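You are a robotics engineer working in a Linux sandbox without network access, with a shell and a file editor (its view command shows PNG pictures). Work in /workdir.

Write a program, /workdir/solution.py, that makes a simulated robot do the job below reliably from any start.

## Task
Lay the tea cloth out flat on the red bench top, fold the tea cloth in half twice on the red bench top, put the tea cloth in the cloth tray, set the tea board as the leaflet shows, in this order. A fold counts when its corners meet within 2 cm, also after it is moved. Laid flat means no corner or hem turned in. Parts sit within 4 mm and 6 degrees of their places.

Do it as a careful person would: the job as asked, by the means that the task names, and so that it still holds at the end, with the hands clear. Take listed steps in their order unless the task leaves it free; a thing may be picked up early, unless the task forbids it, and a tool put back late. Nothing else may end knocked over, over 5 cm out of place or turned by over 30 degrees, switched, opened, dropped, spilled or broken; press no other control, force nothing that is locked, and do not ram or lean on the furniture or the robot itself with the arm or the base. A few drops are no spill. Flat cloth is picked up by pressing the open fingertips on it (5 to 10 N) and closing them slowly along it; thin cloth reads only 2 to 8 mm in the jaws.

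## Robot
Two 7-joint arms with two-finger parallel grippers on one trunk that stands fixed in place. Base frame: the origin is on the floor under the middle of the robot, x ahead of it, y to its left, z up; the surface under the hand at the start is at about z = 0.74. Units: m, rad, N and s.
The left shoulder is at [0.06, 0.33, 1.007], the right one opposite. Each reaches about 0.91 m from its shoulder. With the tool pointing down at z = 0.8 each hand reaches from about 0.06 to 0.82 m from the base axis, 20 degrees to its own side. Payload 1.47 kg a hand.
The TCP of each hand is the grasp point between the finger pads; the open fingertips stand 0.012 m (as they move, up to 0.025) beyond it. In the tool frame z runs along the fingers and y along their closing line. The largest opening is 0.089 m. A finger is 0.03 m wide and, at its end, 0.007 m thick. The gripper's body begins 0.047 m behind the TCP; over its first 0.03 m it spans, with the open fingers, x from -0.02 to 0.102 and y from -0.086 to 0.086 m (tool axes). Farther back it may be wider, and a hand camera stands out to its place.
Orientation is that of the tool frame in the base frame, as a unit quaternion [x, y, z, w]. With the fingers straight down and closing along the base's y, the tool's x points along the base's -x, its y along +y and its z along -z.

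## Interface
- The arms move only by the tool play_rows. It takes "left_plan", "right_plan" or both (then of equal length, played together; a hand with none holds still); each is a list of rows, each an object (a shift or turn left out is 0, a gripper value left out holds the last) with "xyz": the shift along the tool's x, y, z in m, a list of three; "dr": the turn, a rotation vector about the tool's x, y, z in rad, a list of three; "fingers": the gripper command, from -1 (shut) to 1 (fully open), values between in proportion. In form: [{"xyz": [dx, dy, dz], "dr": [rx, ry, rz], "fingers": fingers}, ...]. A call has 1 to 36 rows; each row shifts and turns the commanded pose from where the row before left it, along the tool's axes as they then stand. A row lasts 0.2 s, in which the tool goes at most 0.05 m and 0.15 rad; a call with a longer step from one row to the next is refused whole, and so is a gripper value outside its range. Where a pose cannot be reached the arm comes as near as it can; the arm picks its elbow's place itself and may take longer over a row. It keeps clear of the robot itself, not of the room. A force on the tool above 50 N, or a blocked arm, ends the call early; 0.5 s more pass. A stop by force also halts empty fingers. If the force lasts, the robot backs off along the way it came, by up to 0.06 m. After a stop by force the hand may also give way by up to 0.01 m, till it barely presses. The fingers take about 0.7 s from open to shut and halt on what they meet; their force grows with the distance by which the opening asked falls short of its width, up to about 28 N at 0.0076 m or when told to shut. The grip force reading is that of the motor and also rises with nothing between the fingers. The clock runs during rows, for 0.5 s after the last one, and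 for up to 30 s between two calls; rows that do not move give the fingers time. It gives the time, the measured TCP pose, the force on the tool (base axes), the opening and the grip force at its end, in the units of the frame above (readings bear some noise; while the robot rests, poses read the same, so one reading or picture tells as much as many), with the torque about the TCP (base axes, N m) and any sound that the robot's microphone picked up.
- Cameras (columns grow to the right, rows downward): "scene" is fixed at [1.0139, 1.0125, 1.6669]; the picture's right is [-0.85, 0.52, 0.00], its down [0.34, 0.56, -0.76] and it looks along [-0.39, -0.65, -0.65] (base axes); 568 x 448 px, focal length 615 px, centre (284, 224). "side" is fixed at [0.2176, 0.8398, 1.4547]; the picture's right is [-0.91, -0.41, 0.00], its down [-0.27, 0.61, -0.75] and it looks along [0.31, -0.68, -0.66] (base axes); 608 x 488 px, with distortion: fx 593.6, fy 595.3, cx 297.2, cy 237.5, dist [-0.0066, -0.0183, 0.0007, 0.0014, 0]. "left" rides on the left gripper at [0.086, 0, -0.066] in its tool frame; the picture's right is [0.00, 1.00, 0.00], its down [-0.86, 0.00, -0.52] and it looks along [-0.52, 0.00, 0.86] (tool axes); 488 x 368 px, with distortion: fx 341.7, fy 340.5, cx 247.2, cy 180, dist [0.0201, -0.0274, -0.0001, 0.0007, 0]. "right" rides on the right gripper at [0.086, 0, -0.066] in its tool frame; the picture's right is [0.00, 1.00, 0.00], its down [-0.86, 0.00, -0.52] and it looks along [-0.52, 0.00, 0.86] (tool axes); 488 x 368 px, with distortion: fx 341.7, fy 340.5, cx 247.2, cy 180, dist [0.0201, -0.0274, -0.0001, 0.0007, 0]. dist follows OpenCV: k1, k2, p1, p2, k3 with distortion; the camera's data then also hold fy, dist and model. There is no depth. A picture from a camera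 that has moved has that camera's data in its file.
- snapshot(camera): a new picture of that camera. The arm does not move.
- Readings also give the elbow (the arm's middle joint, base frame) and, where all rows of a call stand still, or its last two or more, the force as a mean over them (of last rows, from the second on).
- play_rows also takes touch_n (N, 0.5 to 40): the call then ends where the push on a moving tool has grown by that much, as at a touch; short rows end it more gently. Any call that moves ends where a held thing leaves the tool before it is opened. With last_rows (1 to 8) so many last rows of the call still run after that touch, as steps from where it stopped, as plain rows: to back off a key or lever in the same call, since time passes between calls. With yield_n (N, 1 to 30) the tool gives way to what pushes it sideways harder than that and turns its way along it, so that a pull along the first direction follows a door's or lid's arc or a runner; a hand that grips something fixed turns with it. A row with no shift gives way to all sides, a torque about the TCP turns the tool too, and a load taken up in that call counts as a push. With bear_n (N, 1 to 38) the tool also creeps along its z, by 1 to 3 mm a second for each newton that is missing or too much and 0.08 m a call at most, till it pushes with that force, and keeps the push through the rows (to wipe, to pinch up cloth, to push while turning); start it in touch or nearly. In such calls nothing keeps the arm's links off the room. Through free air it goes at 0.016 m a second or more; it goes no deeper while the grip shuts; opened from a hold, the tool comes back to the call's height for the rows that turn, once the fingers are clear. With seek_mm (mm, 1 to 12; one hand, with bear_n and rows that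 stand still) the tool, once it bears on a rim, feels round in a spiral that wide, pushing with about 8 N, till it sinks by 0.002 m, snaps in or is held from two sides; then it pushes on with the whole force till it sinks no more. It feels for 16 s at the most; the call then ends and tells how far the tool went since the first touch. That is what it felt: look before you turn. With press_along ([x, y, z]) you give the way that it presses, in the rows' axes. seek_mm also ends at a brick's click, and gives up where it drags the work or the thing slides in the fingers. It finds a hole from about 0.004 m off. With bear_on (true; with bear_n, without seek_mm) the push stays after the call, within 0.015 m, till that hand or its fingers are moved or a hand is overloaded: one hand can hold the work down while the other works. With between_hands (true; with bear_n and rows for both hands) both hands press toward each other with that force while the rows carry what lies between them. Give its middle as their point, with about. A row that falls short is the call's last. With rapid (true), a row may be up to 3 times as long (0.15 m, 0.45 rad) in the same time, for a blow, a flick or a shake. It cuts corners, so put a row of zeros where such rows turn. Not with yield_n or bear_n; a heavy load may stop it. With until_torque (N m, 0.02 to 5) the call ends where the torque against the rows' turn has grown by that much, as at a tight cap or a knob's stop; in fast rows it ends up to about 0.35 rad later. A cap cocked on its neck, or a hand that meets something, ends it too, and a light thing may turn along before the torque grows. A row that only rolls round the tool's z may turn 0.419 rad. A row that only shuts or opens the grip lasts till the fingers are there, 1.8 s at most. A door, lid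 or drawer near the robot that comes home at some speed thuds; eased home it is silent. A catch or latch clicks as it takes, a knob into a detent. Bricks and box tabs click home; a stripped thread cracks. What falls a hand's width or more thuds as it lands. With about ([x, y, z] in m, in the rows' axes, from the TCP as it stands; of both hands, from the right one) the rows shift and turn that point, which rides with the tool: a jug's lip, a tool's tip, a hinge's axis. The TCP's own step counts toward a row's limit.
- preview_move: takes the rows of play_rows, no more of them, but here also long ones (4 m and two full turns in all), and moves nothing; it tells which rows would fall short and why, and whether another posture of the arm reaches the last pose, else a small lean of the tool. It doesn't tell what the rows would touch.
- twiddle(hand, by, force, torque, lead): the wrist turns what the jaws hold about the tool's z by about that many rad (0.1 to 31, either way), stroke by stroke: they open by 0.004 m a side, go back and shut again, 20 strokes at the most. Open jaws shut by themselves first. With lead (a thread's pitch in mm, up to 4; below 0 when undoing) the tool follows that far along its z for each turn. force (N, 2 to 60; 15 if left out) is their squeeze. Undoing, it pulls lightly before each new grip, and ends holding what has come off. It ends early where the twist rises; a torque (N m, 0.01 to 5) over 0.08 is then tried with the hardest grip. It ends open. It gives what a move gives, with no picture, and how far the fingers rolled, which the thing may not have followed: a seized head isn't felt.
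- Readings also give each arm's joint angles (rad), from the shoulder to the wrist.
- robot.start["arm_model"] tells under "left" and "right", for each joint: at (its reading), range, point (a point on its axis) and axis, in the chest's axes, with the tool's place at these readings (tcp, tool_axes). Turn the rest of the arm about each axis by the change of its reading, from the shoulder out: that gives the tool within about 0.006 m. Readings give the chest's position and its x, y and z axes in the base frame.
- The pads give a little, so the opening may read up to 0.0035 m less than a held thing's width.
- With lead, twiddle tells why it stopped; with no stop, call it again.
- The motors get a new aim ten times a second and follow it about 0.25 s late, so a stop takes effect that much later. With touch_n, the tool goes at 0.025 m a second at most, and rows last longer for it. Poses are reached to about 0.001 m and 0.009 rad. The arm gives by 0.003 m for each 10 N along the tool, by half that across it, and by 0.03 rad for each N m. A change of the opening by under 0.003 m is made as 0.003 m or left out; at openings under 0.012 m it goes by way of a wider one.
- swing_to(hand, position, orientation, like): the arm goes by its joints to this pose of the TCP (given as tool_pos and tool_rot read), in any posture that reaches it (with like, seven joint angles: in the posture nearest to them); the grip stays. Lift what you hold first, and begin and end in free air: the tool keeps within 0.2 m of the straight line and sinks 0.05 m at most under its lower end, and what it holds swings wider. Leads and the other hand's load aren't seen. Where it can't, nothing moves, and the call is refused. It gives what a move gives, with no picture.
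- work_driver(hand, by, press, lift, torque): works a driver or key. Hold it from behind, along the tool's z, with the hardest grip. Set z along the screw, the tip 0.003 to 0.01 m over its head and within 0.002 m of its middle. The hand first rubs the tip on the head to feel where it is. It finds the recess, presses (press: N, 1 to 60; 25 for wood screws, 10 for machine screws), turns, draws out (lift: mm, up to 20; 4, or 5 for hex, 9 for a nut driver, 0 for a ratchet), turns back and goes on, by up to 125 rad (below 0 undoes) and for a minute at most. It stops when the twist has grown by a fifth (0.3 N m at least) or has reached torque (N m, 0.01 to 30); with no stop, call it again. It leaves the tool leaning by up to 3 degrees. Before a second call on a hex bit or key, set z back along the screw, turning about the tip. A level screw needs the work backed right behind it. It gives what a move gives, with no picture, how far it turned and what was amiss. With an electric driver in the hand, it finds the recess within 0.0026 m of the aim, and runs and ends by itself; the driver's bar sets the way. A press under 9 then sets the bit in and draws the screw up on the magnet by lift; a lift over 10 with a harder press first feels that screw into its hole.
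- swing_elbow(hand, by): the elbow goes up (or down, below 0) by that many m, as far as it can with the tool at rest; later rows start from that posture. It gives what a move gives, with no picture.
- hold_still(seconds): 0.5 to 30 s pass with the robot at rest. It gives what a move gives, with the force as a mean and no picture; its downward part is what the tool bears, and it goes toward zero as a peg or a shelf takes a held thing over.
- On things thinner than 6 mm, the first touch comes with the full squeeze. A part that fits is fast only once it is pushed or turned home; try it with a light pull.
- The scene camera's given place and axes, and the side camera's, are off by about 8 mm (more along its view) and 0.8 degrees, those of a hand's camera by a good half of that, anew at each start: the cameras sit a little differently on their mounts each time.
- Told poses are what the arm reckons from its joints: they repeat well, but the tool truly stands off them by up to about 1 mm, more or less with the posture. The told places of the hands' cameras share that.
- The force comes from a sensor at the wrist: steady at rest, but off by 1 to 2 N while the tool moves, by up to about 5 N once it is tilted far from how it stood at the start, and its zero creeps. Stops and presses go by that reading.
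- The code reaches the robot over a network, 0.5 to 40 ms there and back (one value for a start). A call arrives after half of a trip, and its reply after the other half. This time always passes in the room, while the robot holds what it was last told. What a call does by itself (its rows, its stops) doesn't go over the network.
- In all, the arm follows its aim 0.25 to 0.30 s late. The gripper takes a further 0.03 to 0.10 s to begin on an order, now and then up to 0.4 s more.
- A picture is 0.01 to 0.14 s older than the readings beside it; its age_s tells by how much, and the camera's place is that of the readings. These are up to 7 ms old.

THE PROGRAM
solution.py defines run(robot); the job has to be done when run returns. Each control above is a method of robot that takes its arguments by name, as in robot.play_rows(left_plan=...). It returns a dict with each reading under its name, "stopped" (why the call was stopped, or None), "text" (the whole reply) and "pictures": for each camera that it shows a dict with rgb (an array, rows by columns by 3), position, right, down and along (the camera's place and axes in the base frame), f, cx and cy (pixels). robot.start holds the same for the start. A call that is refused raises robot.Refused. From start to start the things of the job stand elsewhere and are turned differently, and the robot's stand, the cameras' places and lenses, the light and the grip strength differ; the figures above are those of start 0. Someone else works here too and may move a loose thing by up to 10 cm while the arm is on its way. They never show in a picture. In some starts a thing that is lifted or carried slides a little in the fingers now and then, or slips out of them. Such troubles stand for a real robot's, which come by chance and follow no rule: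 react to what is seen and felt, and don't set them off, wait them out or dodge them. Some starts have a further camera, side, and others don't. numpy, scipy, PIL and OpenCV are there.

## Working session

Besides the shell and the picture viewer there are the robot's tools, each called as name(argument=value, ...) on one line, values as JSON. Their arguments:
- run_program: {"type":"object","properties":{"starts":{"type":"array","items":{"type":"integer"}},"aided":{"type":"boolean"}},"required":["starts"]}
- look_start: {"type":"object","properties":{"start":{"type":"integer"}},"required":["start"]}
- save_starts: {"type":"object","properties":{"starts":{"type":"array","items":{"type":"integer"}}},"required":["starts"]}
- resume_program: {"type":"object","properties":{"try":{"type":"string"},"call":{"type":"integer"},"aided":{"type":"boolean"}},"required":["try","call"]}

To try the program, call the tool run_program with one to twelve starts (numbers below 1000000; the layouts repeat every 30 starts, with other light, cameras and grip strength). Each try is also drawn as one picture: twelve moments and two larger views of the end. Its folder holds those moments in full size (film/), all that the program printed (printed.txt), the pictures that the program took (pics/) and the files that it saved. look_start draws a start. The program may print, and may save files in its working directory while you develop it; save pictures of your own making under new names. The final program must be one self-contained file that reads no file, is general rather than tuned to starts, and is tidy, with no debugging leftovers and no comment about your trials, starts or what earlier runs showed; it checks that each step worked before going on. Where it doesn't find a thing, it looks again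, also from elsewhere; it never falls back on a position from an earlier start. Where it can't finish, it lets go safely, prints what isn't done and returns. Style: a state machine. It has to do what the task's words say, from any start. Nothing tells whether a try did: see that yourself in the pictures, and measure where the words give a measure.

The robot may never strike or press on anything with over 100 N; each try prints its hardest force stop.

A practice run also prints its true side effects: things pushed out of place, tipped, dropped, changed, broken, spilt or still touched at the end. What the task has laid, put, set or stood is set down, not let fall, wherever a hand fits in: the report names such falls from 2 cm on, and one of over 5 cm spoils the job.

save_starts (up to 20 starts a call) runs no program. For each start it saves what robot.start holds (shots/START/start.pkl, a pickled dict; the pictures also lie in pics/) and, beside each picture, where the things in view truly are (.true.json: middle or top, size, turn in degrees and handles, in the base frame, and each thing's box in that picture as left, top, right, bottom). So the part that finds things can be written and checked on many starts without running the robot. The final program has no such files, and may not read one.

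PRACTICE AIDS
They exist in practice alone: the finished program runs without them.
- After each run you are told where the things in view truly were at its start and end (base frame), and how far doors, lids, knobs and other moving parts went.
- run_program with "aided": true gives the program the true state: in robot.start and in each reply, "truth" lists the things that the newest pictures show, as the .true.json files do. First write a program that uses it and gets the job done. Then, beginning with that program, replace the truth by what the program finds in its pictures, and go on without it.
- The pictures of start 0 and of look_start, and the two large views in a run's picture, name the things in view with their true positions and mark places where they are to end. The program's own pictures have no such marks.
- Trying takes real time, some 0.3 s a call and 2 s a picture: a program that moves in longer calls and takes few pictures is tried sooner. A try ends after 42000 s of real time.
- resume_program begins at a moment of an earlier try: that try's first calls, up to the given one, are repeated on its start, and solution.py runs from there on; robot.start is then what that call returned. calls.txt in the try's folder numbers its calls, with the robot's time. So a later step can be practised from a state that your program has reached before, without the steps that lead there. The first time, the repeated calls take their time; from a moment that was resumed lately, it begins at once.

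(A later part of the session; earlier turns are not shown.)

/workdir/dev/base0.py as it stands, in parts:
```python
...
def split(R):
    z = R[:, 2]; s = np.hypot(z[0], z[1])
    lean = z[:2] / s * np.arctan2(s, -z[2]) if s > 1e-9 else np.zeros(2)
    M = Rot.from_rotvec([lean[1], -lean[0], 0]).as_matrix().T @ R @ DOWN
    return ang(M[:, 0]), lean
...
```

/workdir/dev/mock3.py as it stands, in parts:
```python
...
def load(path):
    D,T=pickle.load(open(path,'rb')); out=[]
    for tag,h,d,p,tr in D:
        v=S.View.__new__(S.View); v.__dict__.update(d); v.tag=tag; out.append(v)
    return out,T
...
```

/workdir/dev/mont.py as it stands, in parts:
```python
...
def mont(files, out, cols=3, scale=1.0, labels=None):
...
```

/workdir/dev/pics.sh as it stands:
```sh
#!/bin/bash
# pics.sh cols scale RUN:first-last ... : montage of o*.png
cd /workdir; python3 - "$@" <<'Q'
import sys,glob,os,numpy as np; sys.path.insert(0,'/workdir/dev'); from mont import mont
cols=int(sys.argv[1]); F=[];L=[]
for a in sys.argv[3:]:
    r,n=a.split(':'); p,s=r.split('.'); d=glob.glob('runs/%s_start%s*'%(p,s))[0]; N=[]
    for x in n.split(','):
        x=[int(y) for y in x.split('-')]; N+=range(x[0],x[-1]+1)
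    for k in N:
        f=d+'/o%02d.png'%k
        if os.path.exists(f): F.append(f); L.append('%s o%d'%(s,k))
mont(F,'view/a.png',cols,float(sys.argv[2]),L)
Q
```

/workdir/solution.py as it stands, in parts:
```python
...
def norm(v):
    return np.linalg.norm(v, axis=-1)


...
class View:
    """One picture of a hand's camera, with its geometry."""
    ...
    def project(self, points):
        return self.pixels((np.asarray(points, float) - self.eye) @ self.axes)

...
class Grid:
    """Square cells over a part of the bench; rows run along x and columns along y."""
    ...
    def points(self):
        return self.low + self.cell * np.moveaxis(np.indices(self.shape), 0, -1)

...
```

View /workdir/view/a.png

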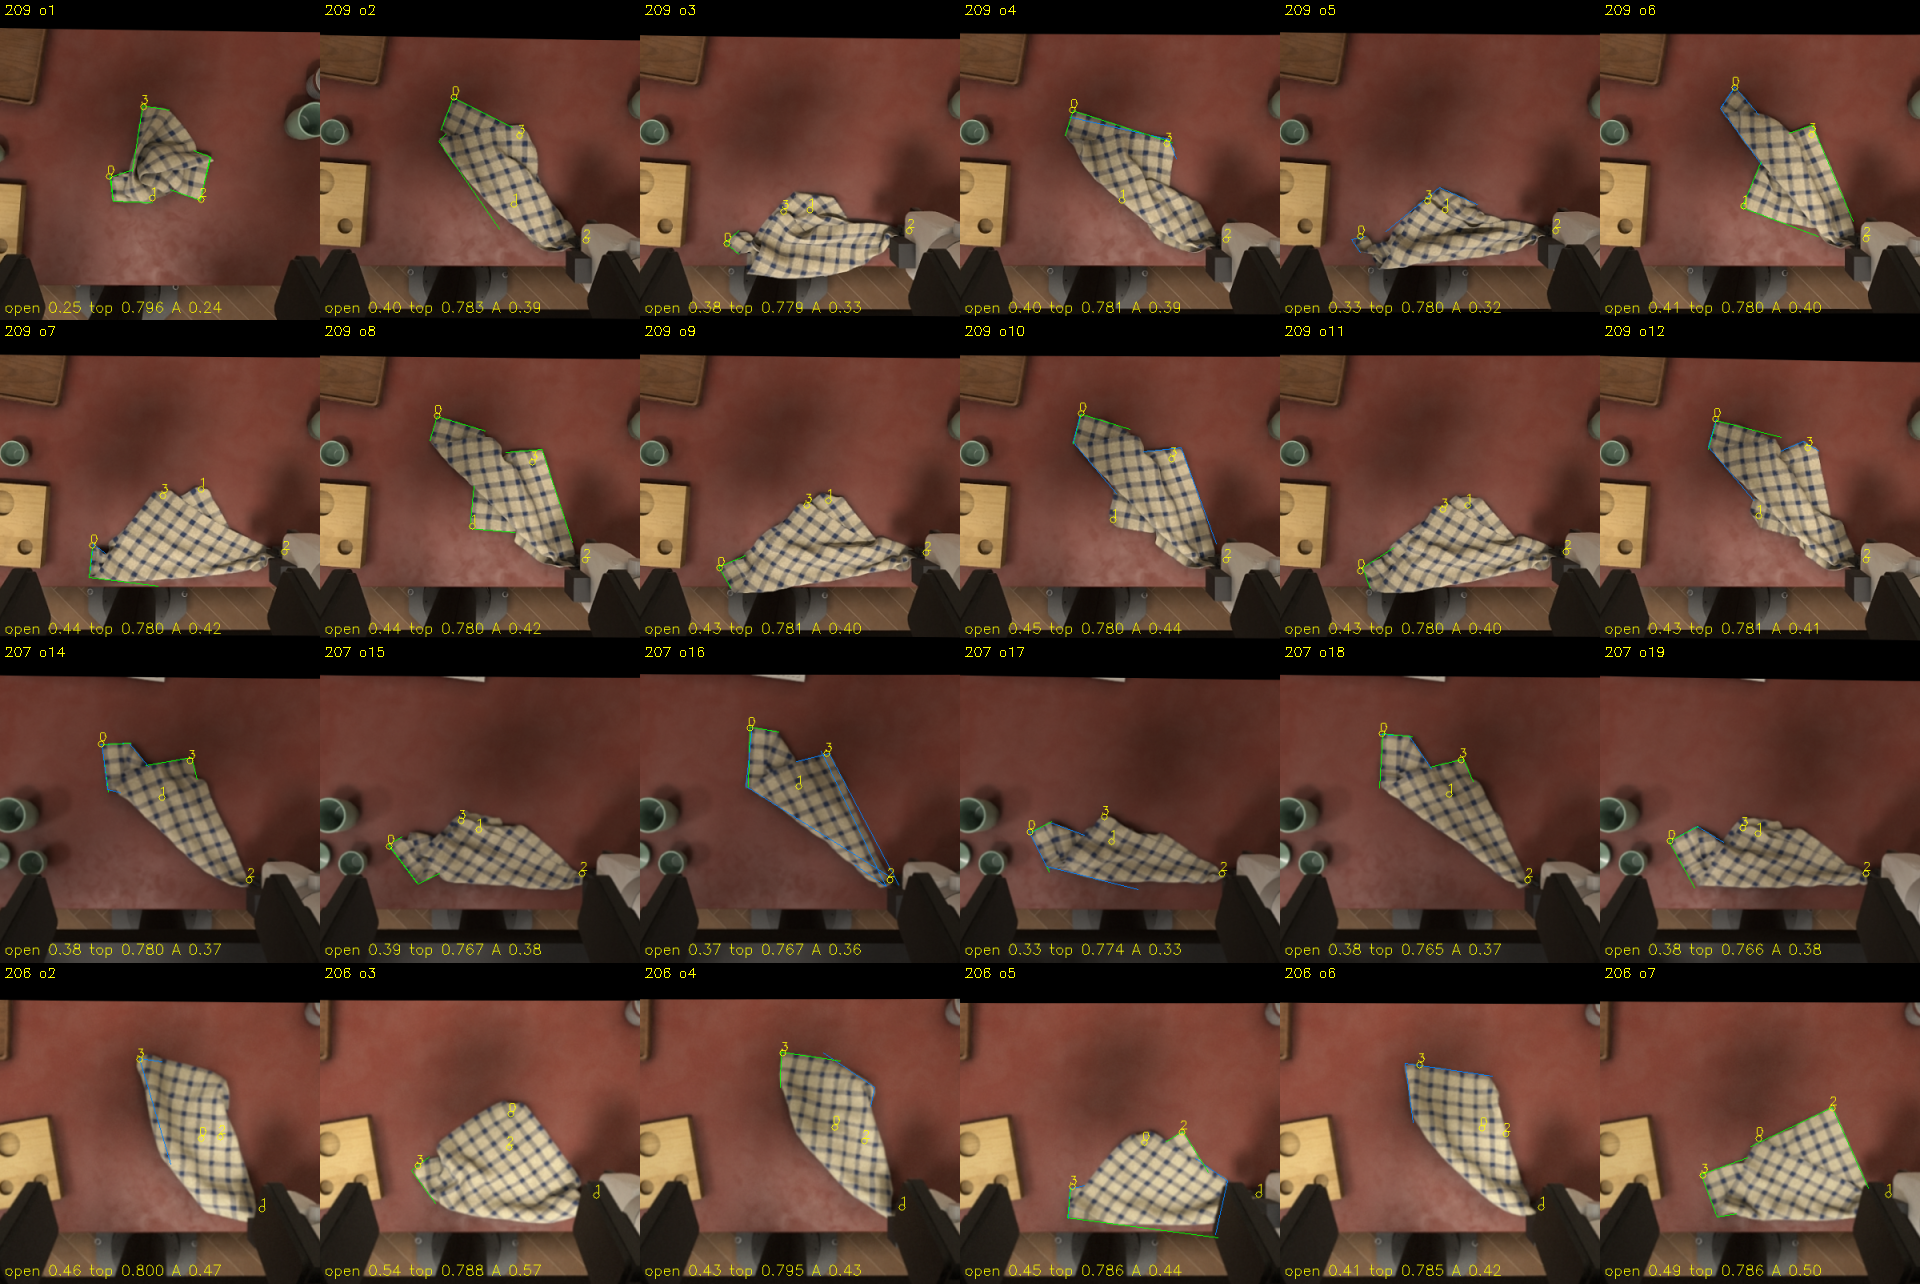

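```bash
cd /workdir && dev/pics.sh 6 0.8 075.191:4-9 075.207:4-13,13,13 075.198:9-14; for s in 191 207 198; do grep "^  o" runs/075_start$s/log.txt | sed -n 4,14p | sed 's/array//g; s/sides//' | cut -c1-130; echo; done
```

```text
  o4  [257 180 295 198] area .607 cuts [ 1  8  8 50] dent 14 true (0.6 ([294 106 237 209]) ([337 243]))
  o5  [287 283 291 292] area .957 cuts [ 4  1  2 12] dent 15 true (0.94 ([284 254 269 282]) ([405 363]))
  o6  [277 280 286 287] area .921 cuts [ 8  2 27  5] dent 16 true (0.91 ([282 257 262 283]) ([388 378]))
  o7  [294 285 287 295] area .975 cuts [ 7  3  5 22] dent 14 true (0.96 ([291 262 270 292]) ([415 371]))
  o8  [284 292 288 287] area .956 cuts [ 9  2  1 23] dent 15 true (0.94 ([288 249 267 287]) ([410 360]))
  o9  [284 278 279 285] area .917 cuts [ 6  8  1 25] dent 17 true (0.9 ([283 253 260 285]) ([391 372]))
  o10  [287 273 276 289] area .915 cuts [ 7  6  1 25] dent 16 true (0.91 ([281 255 263 285]) ([389 377]))
  o11  [287 274 276 289] area .916 cuts [ 8  7  3 24] dent 16 true (0.91 ([281 255 263 285]) ([389 377]))
  o12  [276 277 288 287] area .921 cuts [ 7  1 25  5] dent 15 true (0.92 ([283 256 262 285]) ([390 377]))
  o13  [287 290 292 287] area .962 cuts [18  1  2 50] dent 20 true (0.96 ([292 261 270 294]) ([418 369]))
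  o14  [393 161 307  91] area .395 cuts [50 50 50 50] dent 33 true (0.4 ([209 172 235 242]) ([405  85]))

  o4  [304 191 279 266] area .784 cuts [ 0  3 -6 -9] dent 20 true (0.76 ([276 237 159 289]) ([374 279]))
  o5  [290 269 284 263] area .888 cuts [ 3  1  6 14] dent 18 true (0.87 ([249 283 279 281]) ([377 395]))
  o6  [266 282 288 263] area .885 cuts [ 4 11  5 11] dent 14 true (0.88 ([273 283 288 289]) ([420 380]))
  o7  [289 295 294 287] area .987 cuts [5 4 7 3] dent 3 true (0.98 ([293 291 295 295]) ([420 410]))
  o8  [259 278 283 261] area .844 cuts [ 8  1  7 17] dent 17 true (0.83 ([220 281 282 276]) ([368 380]))
  o9  [276 289 292 280] area .937 cuts [0 6 6 1] dent 3 true (0.93 ([271 289 293 294]) ([422 388]))
  o10  [289 291 291 287] area .975 cuts [5 2 8 2] dent 3 true (0.97 ([291 292 294 292]) ([410 417]))
  o11  [282 272 293 288] area .925 cuts [2 1 7 5] dent 14 true (0.92 ([281 273 273 258]) ([401 366]))
  o12  [288 286 291 294] area .975 cuts [ 7  3 15  3] dent 4 true (0.95 ([280 294 289 278]) ([413 394]))
  o13  [287 285 291 293] area .971 cuts [ 4  2 13  5] dent 3 true (0.95 ([279 295 289 278]) ([412 395]))
  o14  [360 116 325 134] area .375 cuts [50 50 27  1] dent 52 true (0.38 ([169 152 225 249]) ([377  88]))

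  o4  [ 49 294 243 341] area .584 cuts [ 2  4 50  2] dent 46 true (0.59 ([286 204 268 124]) ([271 359]))
  o5  [273 275 291 289] area .918 cuts [ 1 -5  2  9] dent 9 true (0.91 ([282 261 291 278]) ([394 393]))
  o6  [284 282 284 291] area .946 cuts [ 7  4 -3  3] dent 4 true (0.94 ([285 287 291 288]) ([397 417]))
  o7  [294 291 289 294] area .992 cuts [ 3  5 -7  4] dent 4 true (0.98 ([293 288 292 297]) ([418 410]))
  o8  [300 146 287 149] area .502 cuts [11  7  1  4] dent 8 true (0.5 ([294  49 271   5]) ([298 267]))
  o9  [288 284 294 295] area .972 cuts [3 5 7 0] dent 8 true (0.96 ([284 270 284 283]) ([407 384]))
  o10  [294 292 294 295] area .998 cuts [ 6  3 15 -1] dent 12 true (0.99 ([293 271 280 296]) ([415 389]))
  o11  [289 288 291 291] area .973 cuts [ 7  4 18  0] dent 8 true (0.97 ([292 265 280 293]) ([408 391]))
  o12  [270 291 296 289] area .944 cuts [-5  4 14  5] dent 10 true (0.94 ([285 267 275 273]) ([406 371]))
  o13  [287 291 291 288] area .969 cuts [ 6  3 15  2] dent 6 true (0.97 ([295 265 276 291]) ([406 390]))
  o14  [292 293 289 292] area .985 cuts [ 6  3 13  3] dent 4 true (0.98 ([295 266 279 295]) ([414 387]))
```

View /workdir/view/a.png

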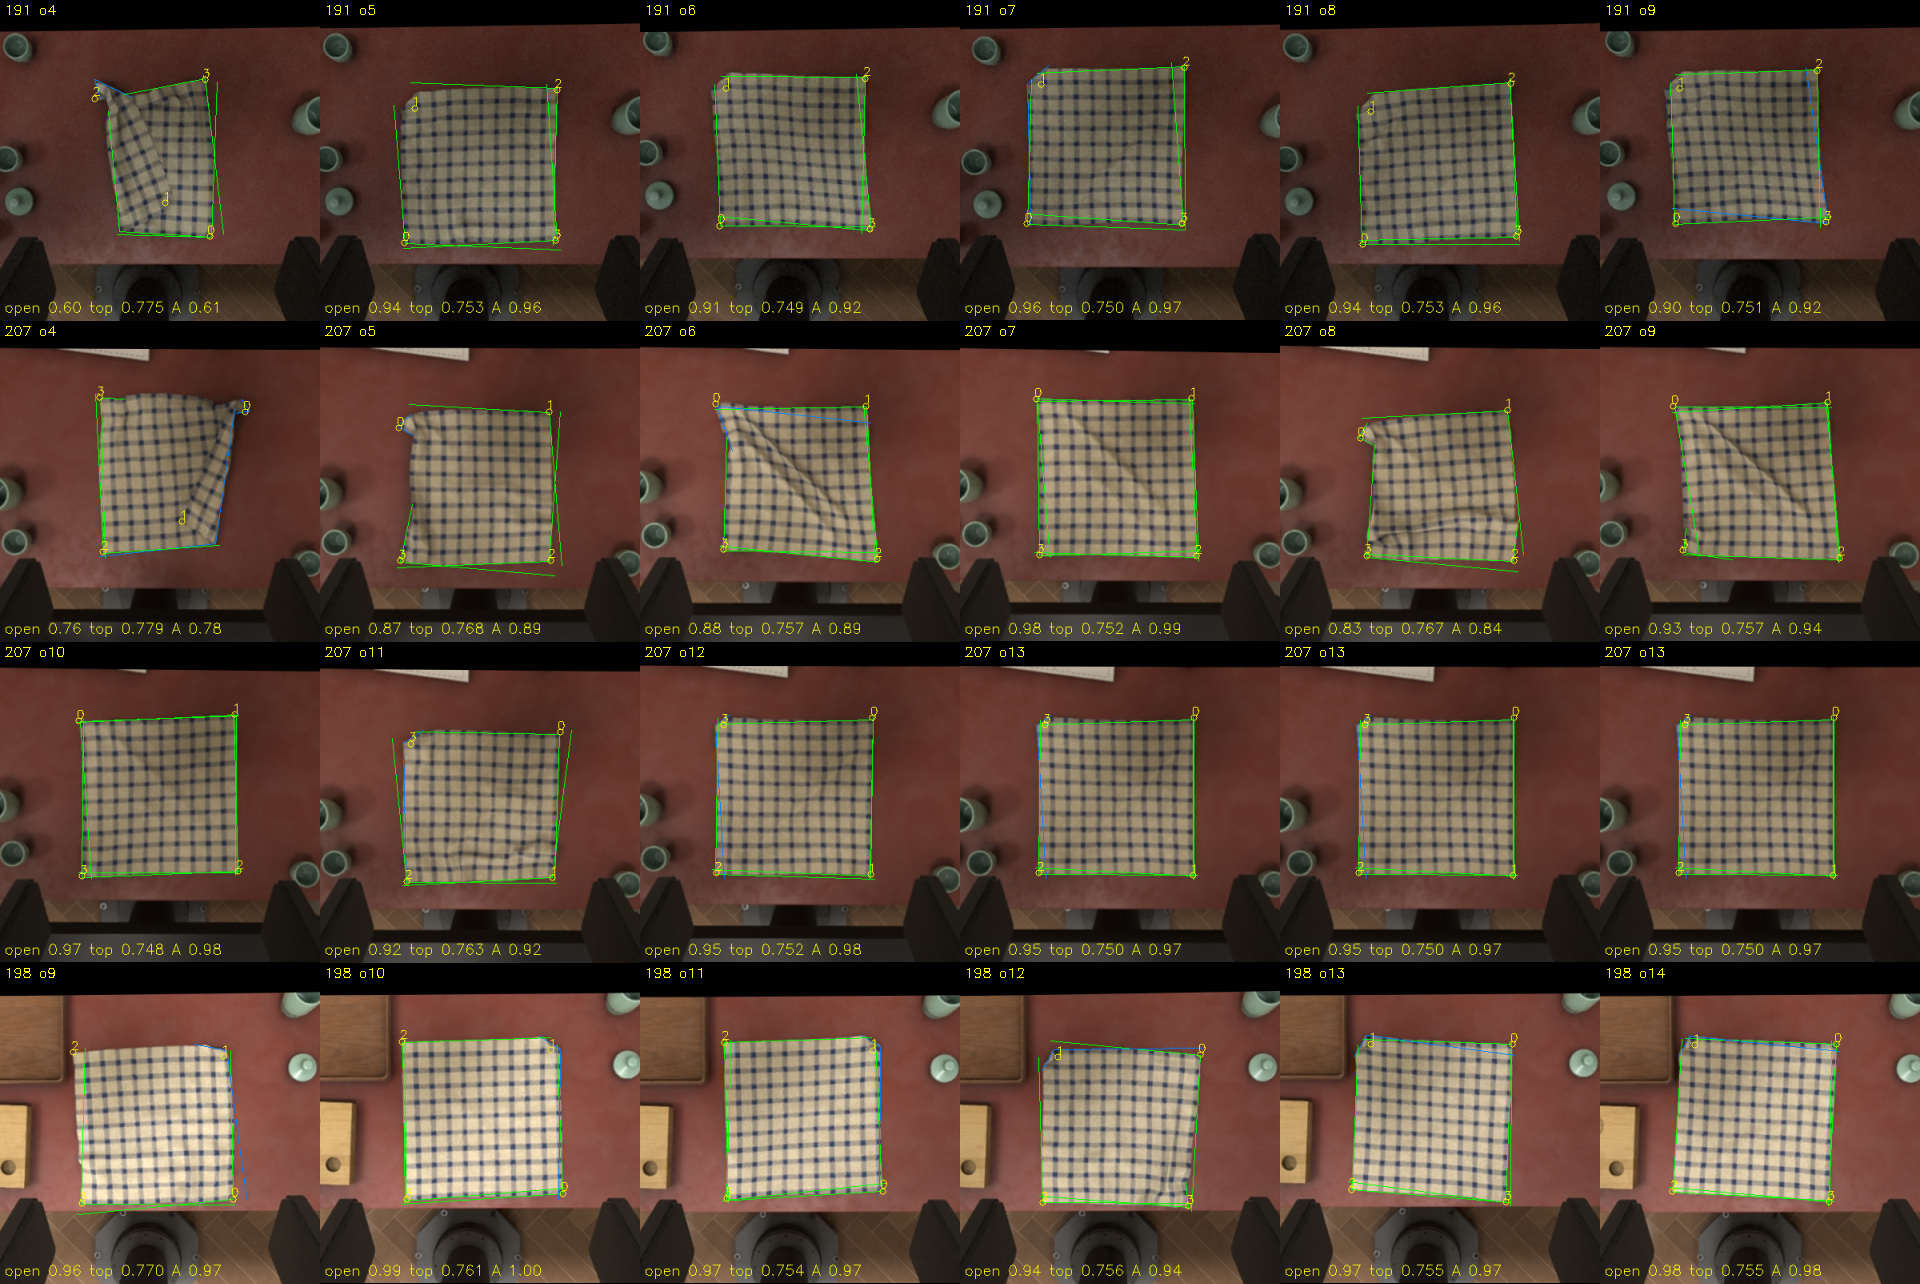

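```bash
cd /workdir && cat > dev/zoom.py <<'P'
import sys,pickle,glob; sys.path.insert(0,'/workdir'); sys.path.insert(0,'/workdir/dev')
from solution import *; from mont import mont
F=[];L=[]
for a in sys.argv[2:]:
    r,n=a.split(':'); p,s=r.split('.'); d=glob.glob('/workdir/runs/%s_start%s*'%(p,s))[0]
    for k in n.split(','):
        D,low,t=pickle.load(open(d+'/sight%02d.pkl'%int(k),'rb')); v=View.__new__(View); v.__dict__.update(D); C=np.array(t[0]['own_corners'])
        i=np.argmin([norm(C[j]-C[j-1])+norm(C[j]-C[j-3]) for j in range(4)]); G=Grid(C[i,:2]-.05,C[i,:2]+.05,.0004)
        px=v.project(np.dstack([G.points(),np.full(G.shape,.742)])).astype(np.float32); im=cv2.remap(v.rgb,px,None,cv2.INTER_CUBIC)[::-1,::-1,::-1].copy()
        im=np.clip(im*(220/np.percentile(im,99)),0,255).astype(np.uint8); cv2.circle(im,(125,125),3,(0,255,255),1); F.append(im); L.append('%s o%s c%d z%.0f top%.0f'%(s,k,i,1000*(C[i,2]-.74),1000*(t[0]['top_z']-.74)))
mont(F,'/workdir/view/a.png',int(sys.argv[1]),1,L)
P
python3 dev/zoom.py 7 075.191:5,6,7,8,9,13,17 075.198:9,10,11,12,14,16,17 075.199:11,14,17,26,28,30,37 075.207:11,12,13 075.181:6,7,8,9
```

```text
(no output)
```

View /workdir/view/a.png

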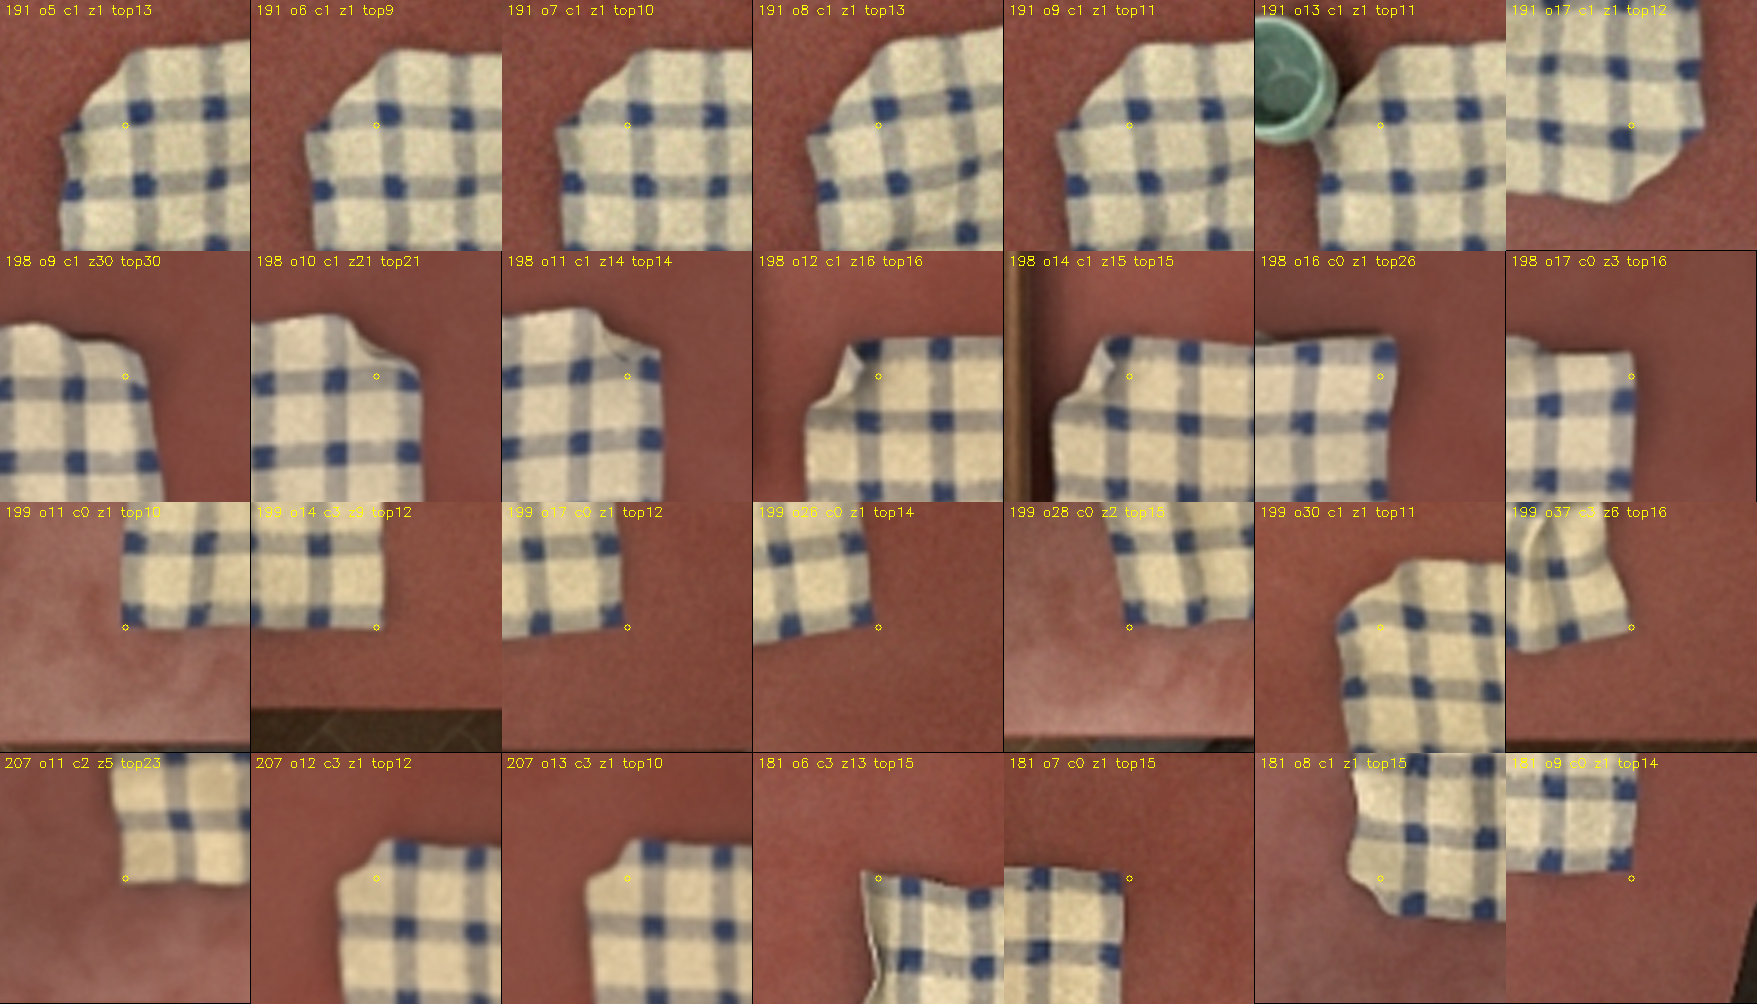

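```bash
cd /workdir; ls dev; wc -l dev/m_*.py dev/x_dbg.py dev/head* ; cat dev/mk.sh; cat dev/head.py dev/m_geo.py dev/m_arm.py
```

```text
base0.py
cols.sh
e1.py
e10.py
e11.py
e12.py
e13.py
e14.py
e15.py
e16.py
e17.py
e18.py
e19.py
e2.py
e20.py
e21.py
e22.py
e23.py
e24.py
e25.py
e26.py
e26_good.py
e27.py
e28.py
e29.py
e3.py
e30.py
e4.py
e5.py
e6.py
e7.py
e8.py
e9.py
head.py
last.sh
lay.py
ld.py
m_arm.py
m_bench.py
m_cloth.py
m_geo.py
m_job.py
m_parts.py
m_view.py
mk.sh
mock.py
mock2.py
mock3.py
mont.py
mounts071.pkl
names.py
old_cloth.py
osh.sh
pics.sh
rows.sh
seq.sh
show.sh
t1.py
t2.py
tipshow.py
variant.txt
vis0.py
x_cloth.py
x_dbg.py
x_truth.py
zoom.py
  113 dev/m_arm.py
  303 dev/m_bench.py
  597 dev/m_cloth.py
  126 dev/m_geo.py
  156 dev/m_job.py
  254 dev/m_parts.py
  101 dev/m_view.py
  107 dev/x_dbg.py
    9 dev/head.py
 1766 total
#!/bin/bash
cd /workdir/dev; cat head.py m_geo.py m_arm.py m_view.py m_bench.py m_parts.py m_cloth.py m_job.py x_dbg.py "$@" > ../solution.py; python3 -m py_compile ../solution.py && rm -rf ../__pycache__
python3 /workdir/dev/names.py
import numpy as np, cv2, json, pickle, os, sys
from collections import namedtuple
from scipy import ndimage, optimize, spatial
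from scipy.spatial.transform import Rotation as Rot
START = int(os.getcwd().split('start')[-1].split('_')[0]) if 'start' in os.getcwd() else 0
_log = open('log.txt', 'a') if 'runs' in os.getcwd() else sys.stdout
def log(*a): print(' '.join(str(x) for x in a).replace(', ', ' ').replace(' 0.', ' .').replace('[0.', '[.').replace('-0.', '-.').replace('np.float64', ''), file=_log, flush=True)
np.set_printoptions(precision=3, suppress=True, linewidth=200)
def truth(rep, name): return [t for t in rep.get('truth', []) if t['name'] == name]
PI = np.pi
HANDS = ("left", "right")
OTHER = {"left": "right", "right": "left"}
SIDE = {"left": 1.0, "right": -1.0}
SHOULDER = {"left": np.array([0.06, 0.33, 1.007]), "right": np.array([0.06, -0.33, 1.007])}
BENCH_Z = 0.74
OPEN = 0.089
CAMERA_AT = np.array([0.086, 0.0, -0.066])
CAMERA_AXES = np.array([[0, 1, 0], [-0.855, 0, -0.518], [-0.518, 0, 0.855]]).T
CAMERA_TILT = 0.545
HAND_BALLS = np.array([  # x, y, z in the tool frame and radius
    [0, 0, 0.005, 0.022], [0, 0.03, -0.055, 0.04], [0, -0.03, -0.055, 0.04], [0, 0, -0.11, 0.058],
    [-0.03, 0, -0.11, 0.035], [0.088, 0, -0.072, 0.03], [0, 0, -0.18, 0.05], [0, 0, -0.25, 0.06]])


class Trouble(Exception):
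    """A step did not come out as it should."""


def wrap(angle):
    return (angle + PI) % (2 * PI) - PI


def norm(v):
    return np.linalg.norm(v, axis=-1)


def unit(v):
    return np.asarray(v, float) / max(norm(v), 1e-12)


def heading(angle):
    return np.array([np.cos(angle), np.sin(angle)])


def angle_of(v):
    return float(np.arctan2(v[1], v[0]))


def across(v):
    return np.array([-v[1], v[0]])


def turned(v, angle):
    return np.asarray(v, float) @ np.array([heading(angle), across(heading(angle))])


def above(xy, height):
    return np.array([xy[0], xy[1], BENCH_Z + height])


def tip_length(width):
    """How far the fingertips stand beyond the TCP at an opening."""
    return np.sqrt(0.055 ** 2 - (width / 2 - 0.009) ** 2) - 0.030


def finger_command(width):
    return float(np.clip(2 * width / OPEN - 1, -1, 1))


# A pose is [x, y, z, yaw, lean x, lean y]. The hand's camera looks along the yaw, the
# jaws close across it, and the lean is the way in which the fingers tip from straight down.

def rotation(pose):
    lean = Rot.from_rotvec([pose[5], -pose[4], 0]).as_matrix()
    return lean @ Rot.from_euler("z", pose[3]).as_matrix() @ np.diag([-1.0, 1.0, -1.0])


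def easy_yaw(hand, point):
    """The yaw at which the last joint stands in the middle of its range."""
    return angle_of(point[:2] - SHOULDER[hand][:2]) + PI


def twist(hand, point, yaw):
    return wrap(yaw - easy_yaw(hand, point))


def flange_of(hand, pose):
    """Where the last joint is, seen from the shoulder."""
    return pose[:3] - 0.2467 * rotation(pose)[:, 2] - SHOULDER[hand]


def wrist_distance(hand, pose):
    z, flange = rotation(pose)[:, 2], flange_of(hand, pose)
    return norm(flange - 0.076 * unit(flange - z * (flange @ z)))


def reach(hand, xy):
    return norm(np.asarray(xy)[..., :2] - SHOULDER[hand][:2])


def pose_at(hand, point, yaw, lean=(0, 0), beyond=0.0):
    """The pose with the spot `beyond` the TCP at a point, leaning outward if the reach needs it."""
    point = np.asarray(point, float)
    outward = unit(point[:2] - SHOULDER[hand][:2])
    for extra in np.arange(0, 0.9, 0.01):
        pose = np.r_[point, yaw, np.add(lean, extra * outward)]
        pose[:3] -= beyond * rotation(pose)[:, 2]
        if wrist_distance(hand, pose) < 0.636:
            break
    return pose


def view_pose(target, distance, yaw, tilt=CAMERA_TILT, hand=None):
    """The pose that aims a hand's camera at a target. The full tilt looks straight down; with
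    the hand named, it looks as much aslant as keeps the wrist in reach and away from the shoulder."""
    outward = unit(target[:2] - SHOULDER[hand][:2]) if hand else 0
    for extra in sorted(np.arange(-0.6, 0.9, 0.02), key=abs):
        pose = np.r_[0, 0, 0, yaw, extra * outward - tilt * heading(yaw)]
        pose[:3] = target - rotation(pose) @ (CAMERA_AT + distance * CAMERA_AXES[:, 2])
        if not hand or wrist_distance(hand, pose) < 0.63 and norm(flange_of(hand, pose)[:2]) > 0.28:
            break
    return pose


def hand_balls(hand, pose):
    R = rotation(pose)
    centres = pose[:3] + HAND_BALLS[:, :3] @ R.T
    inward = unit(SHOULDER[hand] - centres[-1])
    centres = np.vstack([centres, centres[-1] + 0.076 * unit(inward - R[:, 2] * (inward @ R[:, 2]))])
    return centres, np.r_[HAND_BALLS[:, 3], 0.06]


def hand_gap(left, right):
    (a, ra), (b, rb) = hand_balls("left", left), hand_balls("right", right)
    return (norm(a[:, None] - b[None]) - ra[:, None] - rb[None]).min()
HOME = {"left": np.array([0.44, 0.45, 1.1, PI, 0, 0]), "right": np.array([0.44, -0.27, 1.1, PI, 0, 0])}


class Arms:
    """Moves both arms through lists of poses and keeps the last readings."""

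    def __init__(self, robot):
        self.robot = robot
        self.last = robot.start
        self.mounts = {hand: np.zeros(6) for hand in HANDS}
        self.rest = {"left": pose_at("left", [0.42, 0.58, 1.08], PI), "right": pose_at("right", [0.42, -0.35, 1.08], PI)}

    def pose(self, hand):
        R = Rot.from_quat(self.last[hand + "_tool_rot"]).as_matrix()
        lean = unit(R[:2, 2]) * np.arctan2(norm(R[:2, 2]), -R[2, 2])
        level = Rot.from_rotvec([lean[1], -lean[0], 0]).as_matrix().T @ R
        return np.r_[self.last[hand + "_tool_pos"], angle_of(-level[:, 0]), lean]

    def width(self, hand):
        return self.last[hand + "_width"]

    def tip(self, hand):
        pose = self.pose(hand)
        return pose[:3] + tip_length(self.width(hand)) * rotation(pose)[:, 2]

    def force(self, hand):
        return np.array(self.last.get(hand + "_mean force", self.last[hand + "_ft_force"]))

    def play(self, plans, **options):
        self.last = self.robot.play_rows(**{hand + "_plan": rows for hand, rows in plans.items()}, **options)
        return self.last["stopped"]

    def rows(self, ways, step, turn):
        tracks = {}
        for hand, way in ways.items():
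            track = np.vstack([self.pose(hand), way])
            track[:, 3] = [easy_yaw(hand, p) + twist(hand, p, p[3]) for p in track]
            tracks[hand] = track
        legs = np.diff(np.array(list(tracks.values())), axis=1)
        counts = np.ceil(np.maximum(norm(legs[..., :3]) / step, norm(legs[..., 3:]) / turn).max(0) + 1e-6).astype(int)
        plans = {}
        for hand, track in tracks.items():
            poses = np.vstack([track[:1]] + [np.linspace(track[i], track[i + 1], n + 1)[1:] for i, n in enumerate(counts)])
            turns = [rotation(p) for p in poses]
            plans[hand] = [{"xyz": (turns[i].T @ (poses[i + 1, :3] - poses[i, :3])).tolist(),
                            "dr": Rot.from_matrix(turns[i].T @ turns[i + 1]).as_rotvec().tolist()}
                           for i in range(len(poses) - 1)]
        return plans

    def move(self, ways, step=0.045, turn=0.13, width=None, **options):
        """Takes each hand through its poses. Returns why it stopped if options allow a stop."""
        ways = {hand: np.atleast_2d(way) for hand, way in ways.items()}
        if step <= 0.005:
            self.wait(0.5)
        plans = self.rows(ways, step, turn)
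        if width is not None:
            for rows in plans.values():
                rows[0]["fingers"] = finger_command(width)
        for first in range(0, len(next(iter(plans.values()))), 36):
            stopped = self.play({hand: rows[first:first + 36] for hand, rows in plans.items()}, **options)
            if stopped and options:
                return stopped
            if stopped:
                raise Trouble("a move was stopped: " + str(stopped))
        for hand, way in ways.items():
            if norm(self.pose(hand)[:3] - way[-1, :3]) > 0.015:
                log("SHORT", hand, way[-1], self.pose(hand), self.last[hand + "_joint angles"])
                raise Trouble("the %s hand fell short" % hand)
        return None

    def shift(self, hands, by, **options):
        return self.move({hand: self.pose(hand) + np.r_[by, 0, 0, 0] for hand in hands}, **options)

    def grip(self, hands, width):
        self.play({hand: [{"fingers": finger_command(width)}] for hand in hands})

    def wait(self, seconds):
        self.last = self.robot.hold_still(seconds=seconds)

    def swing(self, hand, pose):
        """Goes to a pose by the joints, into the posture with the elbow up and the wrist untwisted."""
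        bearing = easy_yaw(hand, pose) - PI
        like = [-SIDE[hand] * bearing, -0.3, 0, 2.0, 0, 1.4, 0]
        self.last = self.robot.swing_to(hand=hand, position=pose[:3].tolist(), like=like,
                                        orientation=Rot.from_matrix(rotation(pose)).as_quat().tolist())

    def straighten(self, hand):
        """Brings back an elbow that has wandered aside. The hand has to be at rest."""
        elbow = np.array(self.last[hand + "_elbow"]) - SHOULDER[hand]
        if abs(elbow[:2] @ across(unit(flange_of(hand, self.pose(hand))[:2]))) > 0.1 or elbow[2] < 0.2:
            dbg(log, "straighten", hand, elbow)
            self.move({hand: HOME[hand]})
            self.swing(hand, HOME[hand])
            self.move({hand: self.rest[hand]})

    def view(self, hand, settle=0.5):
        self.wait(settle)
        self.shot = self.robot.snapshot(camera=hand)
        view = View(self.shot["pictures"][hand], self.width(hand), self.mounts[hand])
        view.hide(*self.balls(OTHER[hand]))
        return view

    def balls(self, hand):
        """Balls that cover an arm as it stands."""
        centres, radii = hand_balls(hand, self.pose(hand))
        elbow = np.array(self.last[hand + "_elbow"])
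        links = np.vstack([np.linspace(centres[-1], elbow, 7)[1:], np.linspace(elbow, SHOULDER[hand], 5)[1:]])
        return np.vstack([centres, links]), np.r_[radii, np.full(len(links), 0.065)]

    def clearance(self, hand, pose):
        """The gap that a hand would have to the other arm."""
        (a, ra), (b, rb) = hand_balls(hand, pose), self.balls(OTHER[hand])
        return (norm(a[:, None] - b[None]) - ra[:, None] - rb[None]).min()
```

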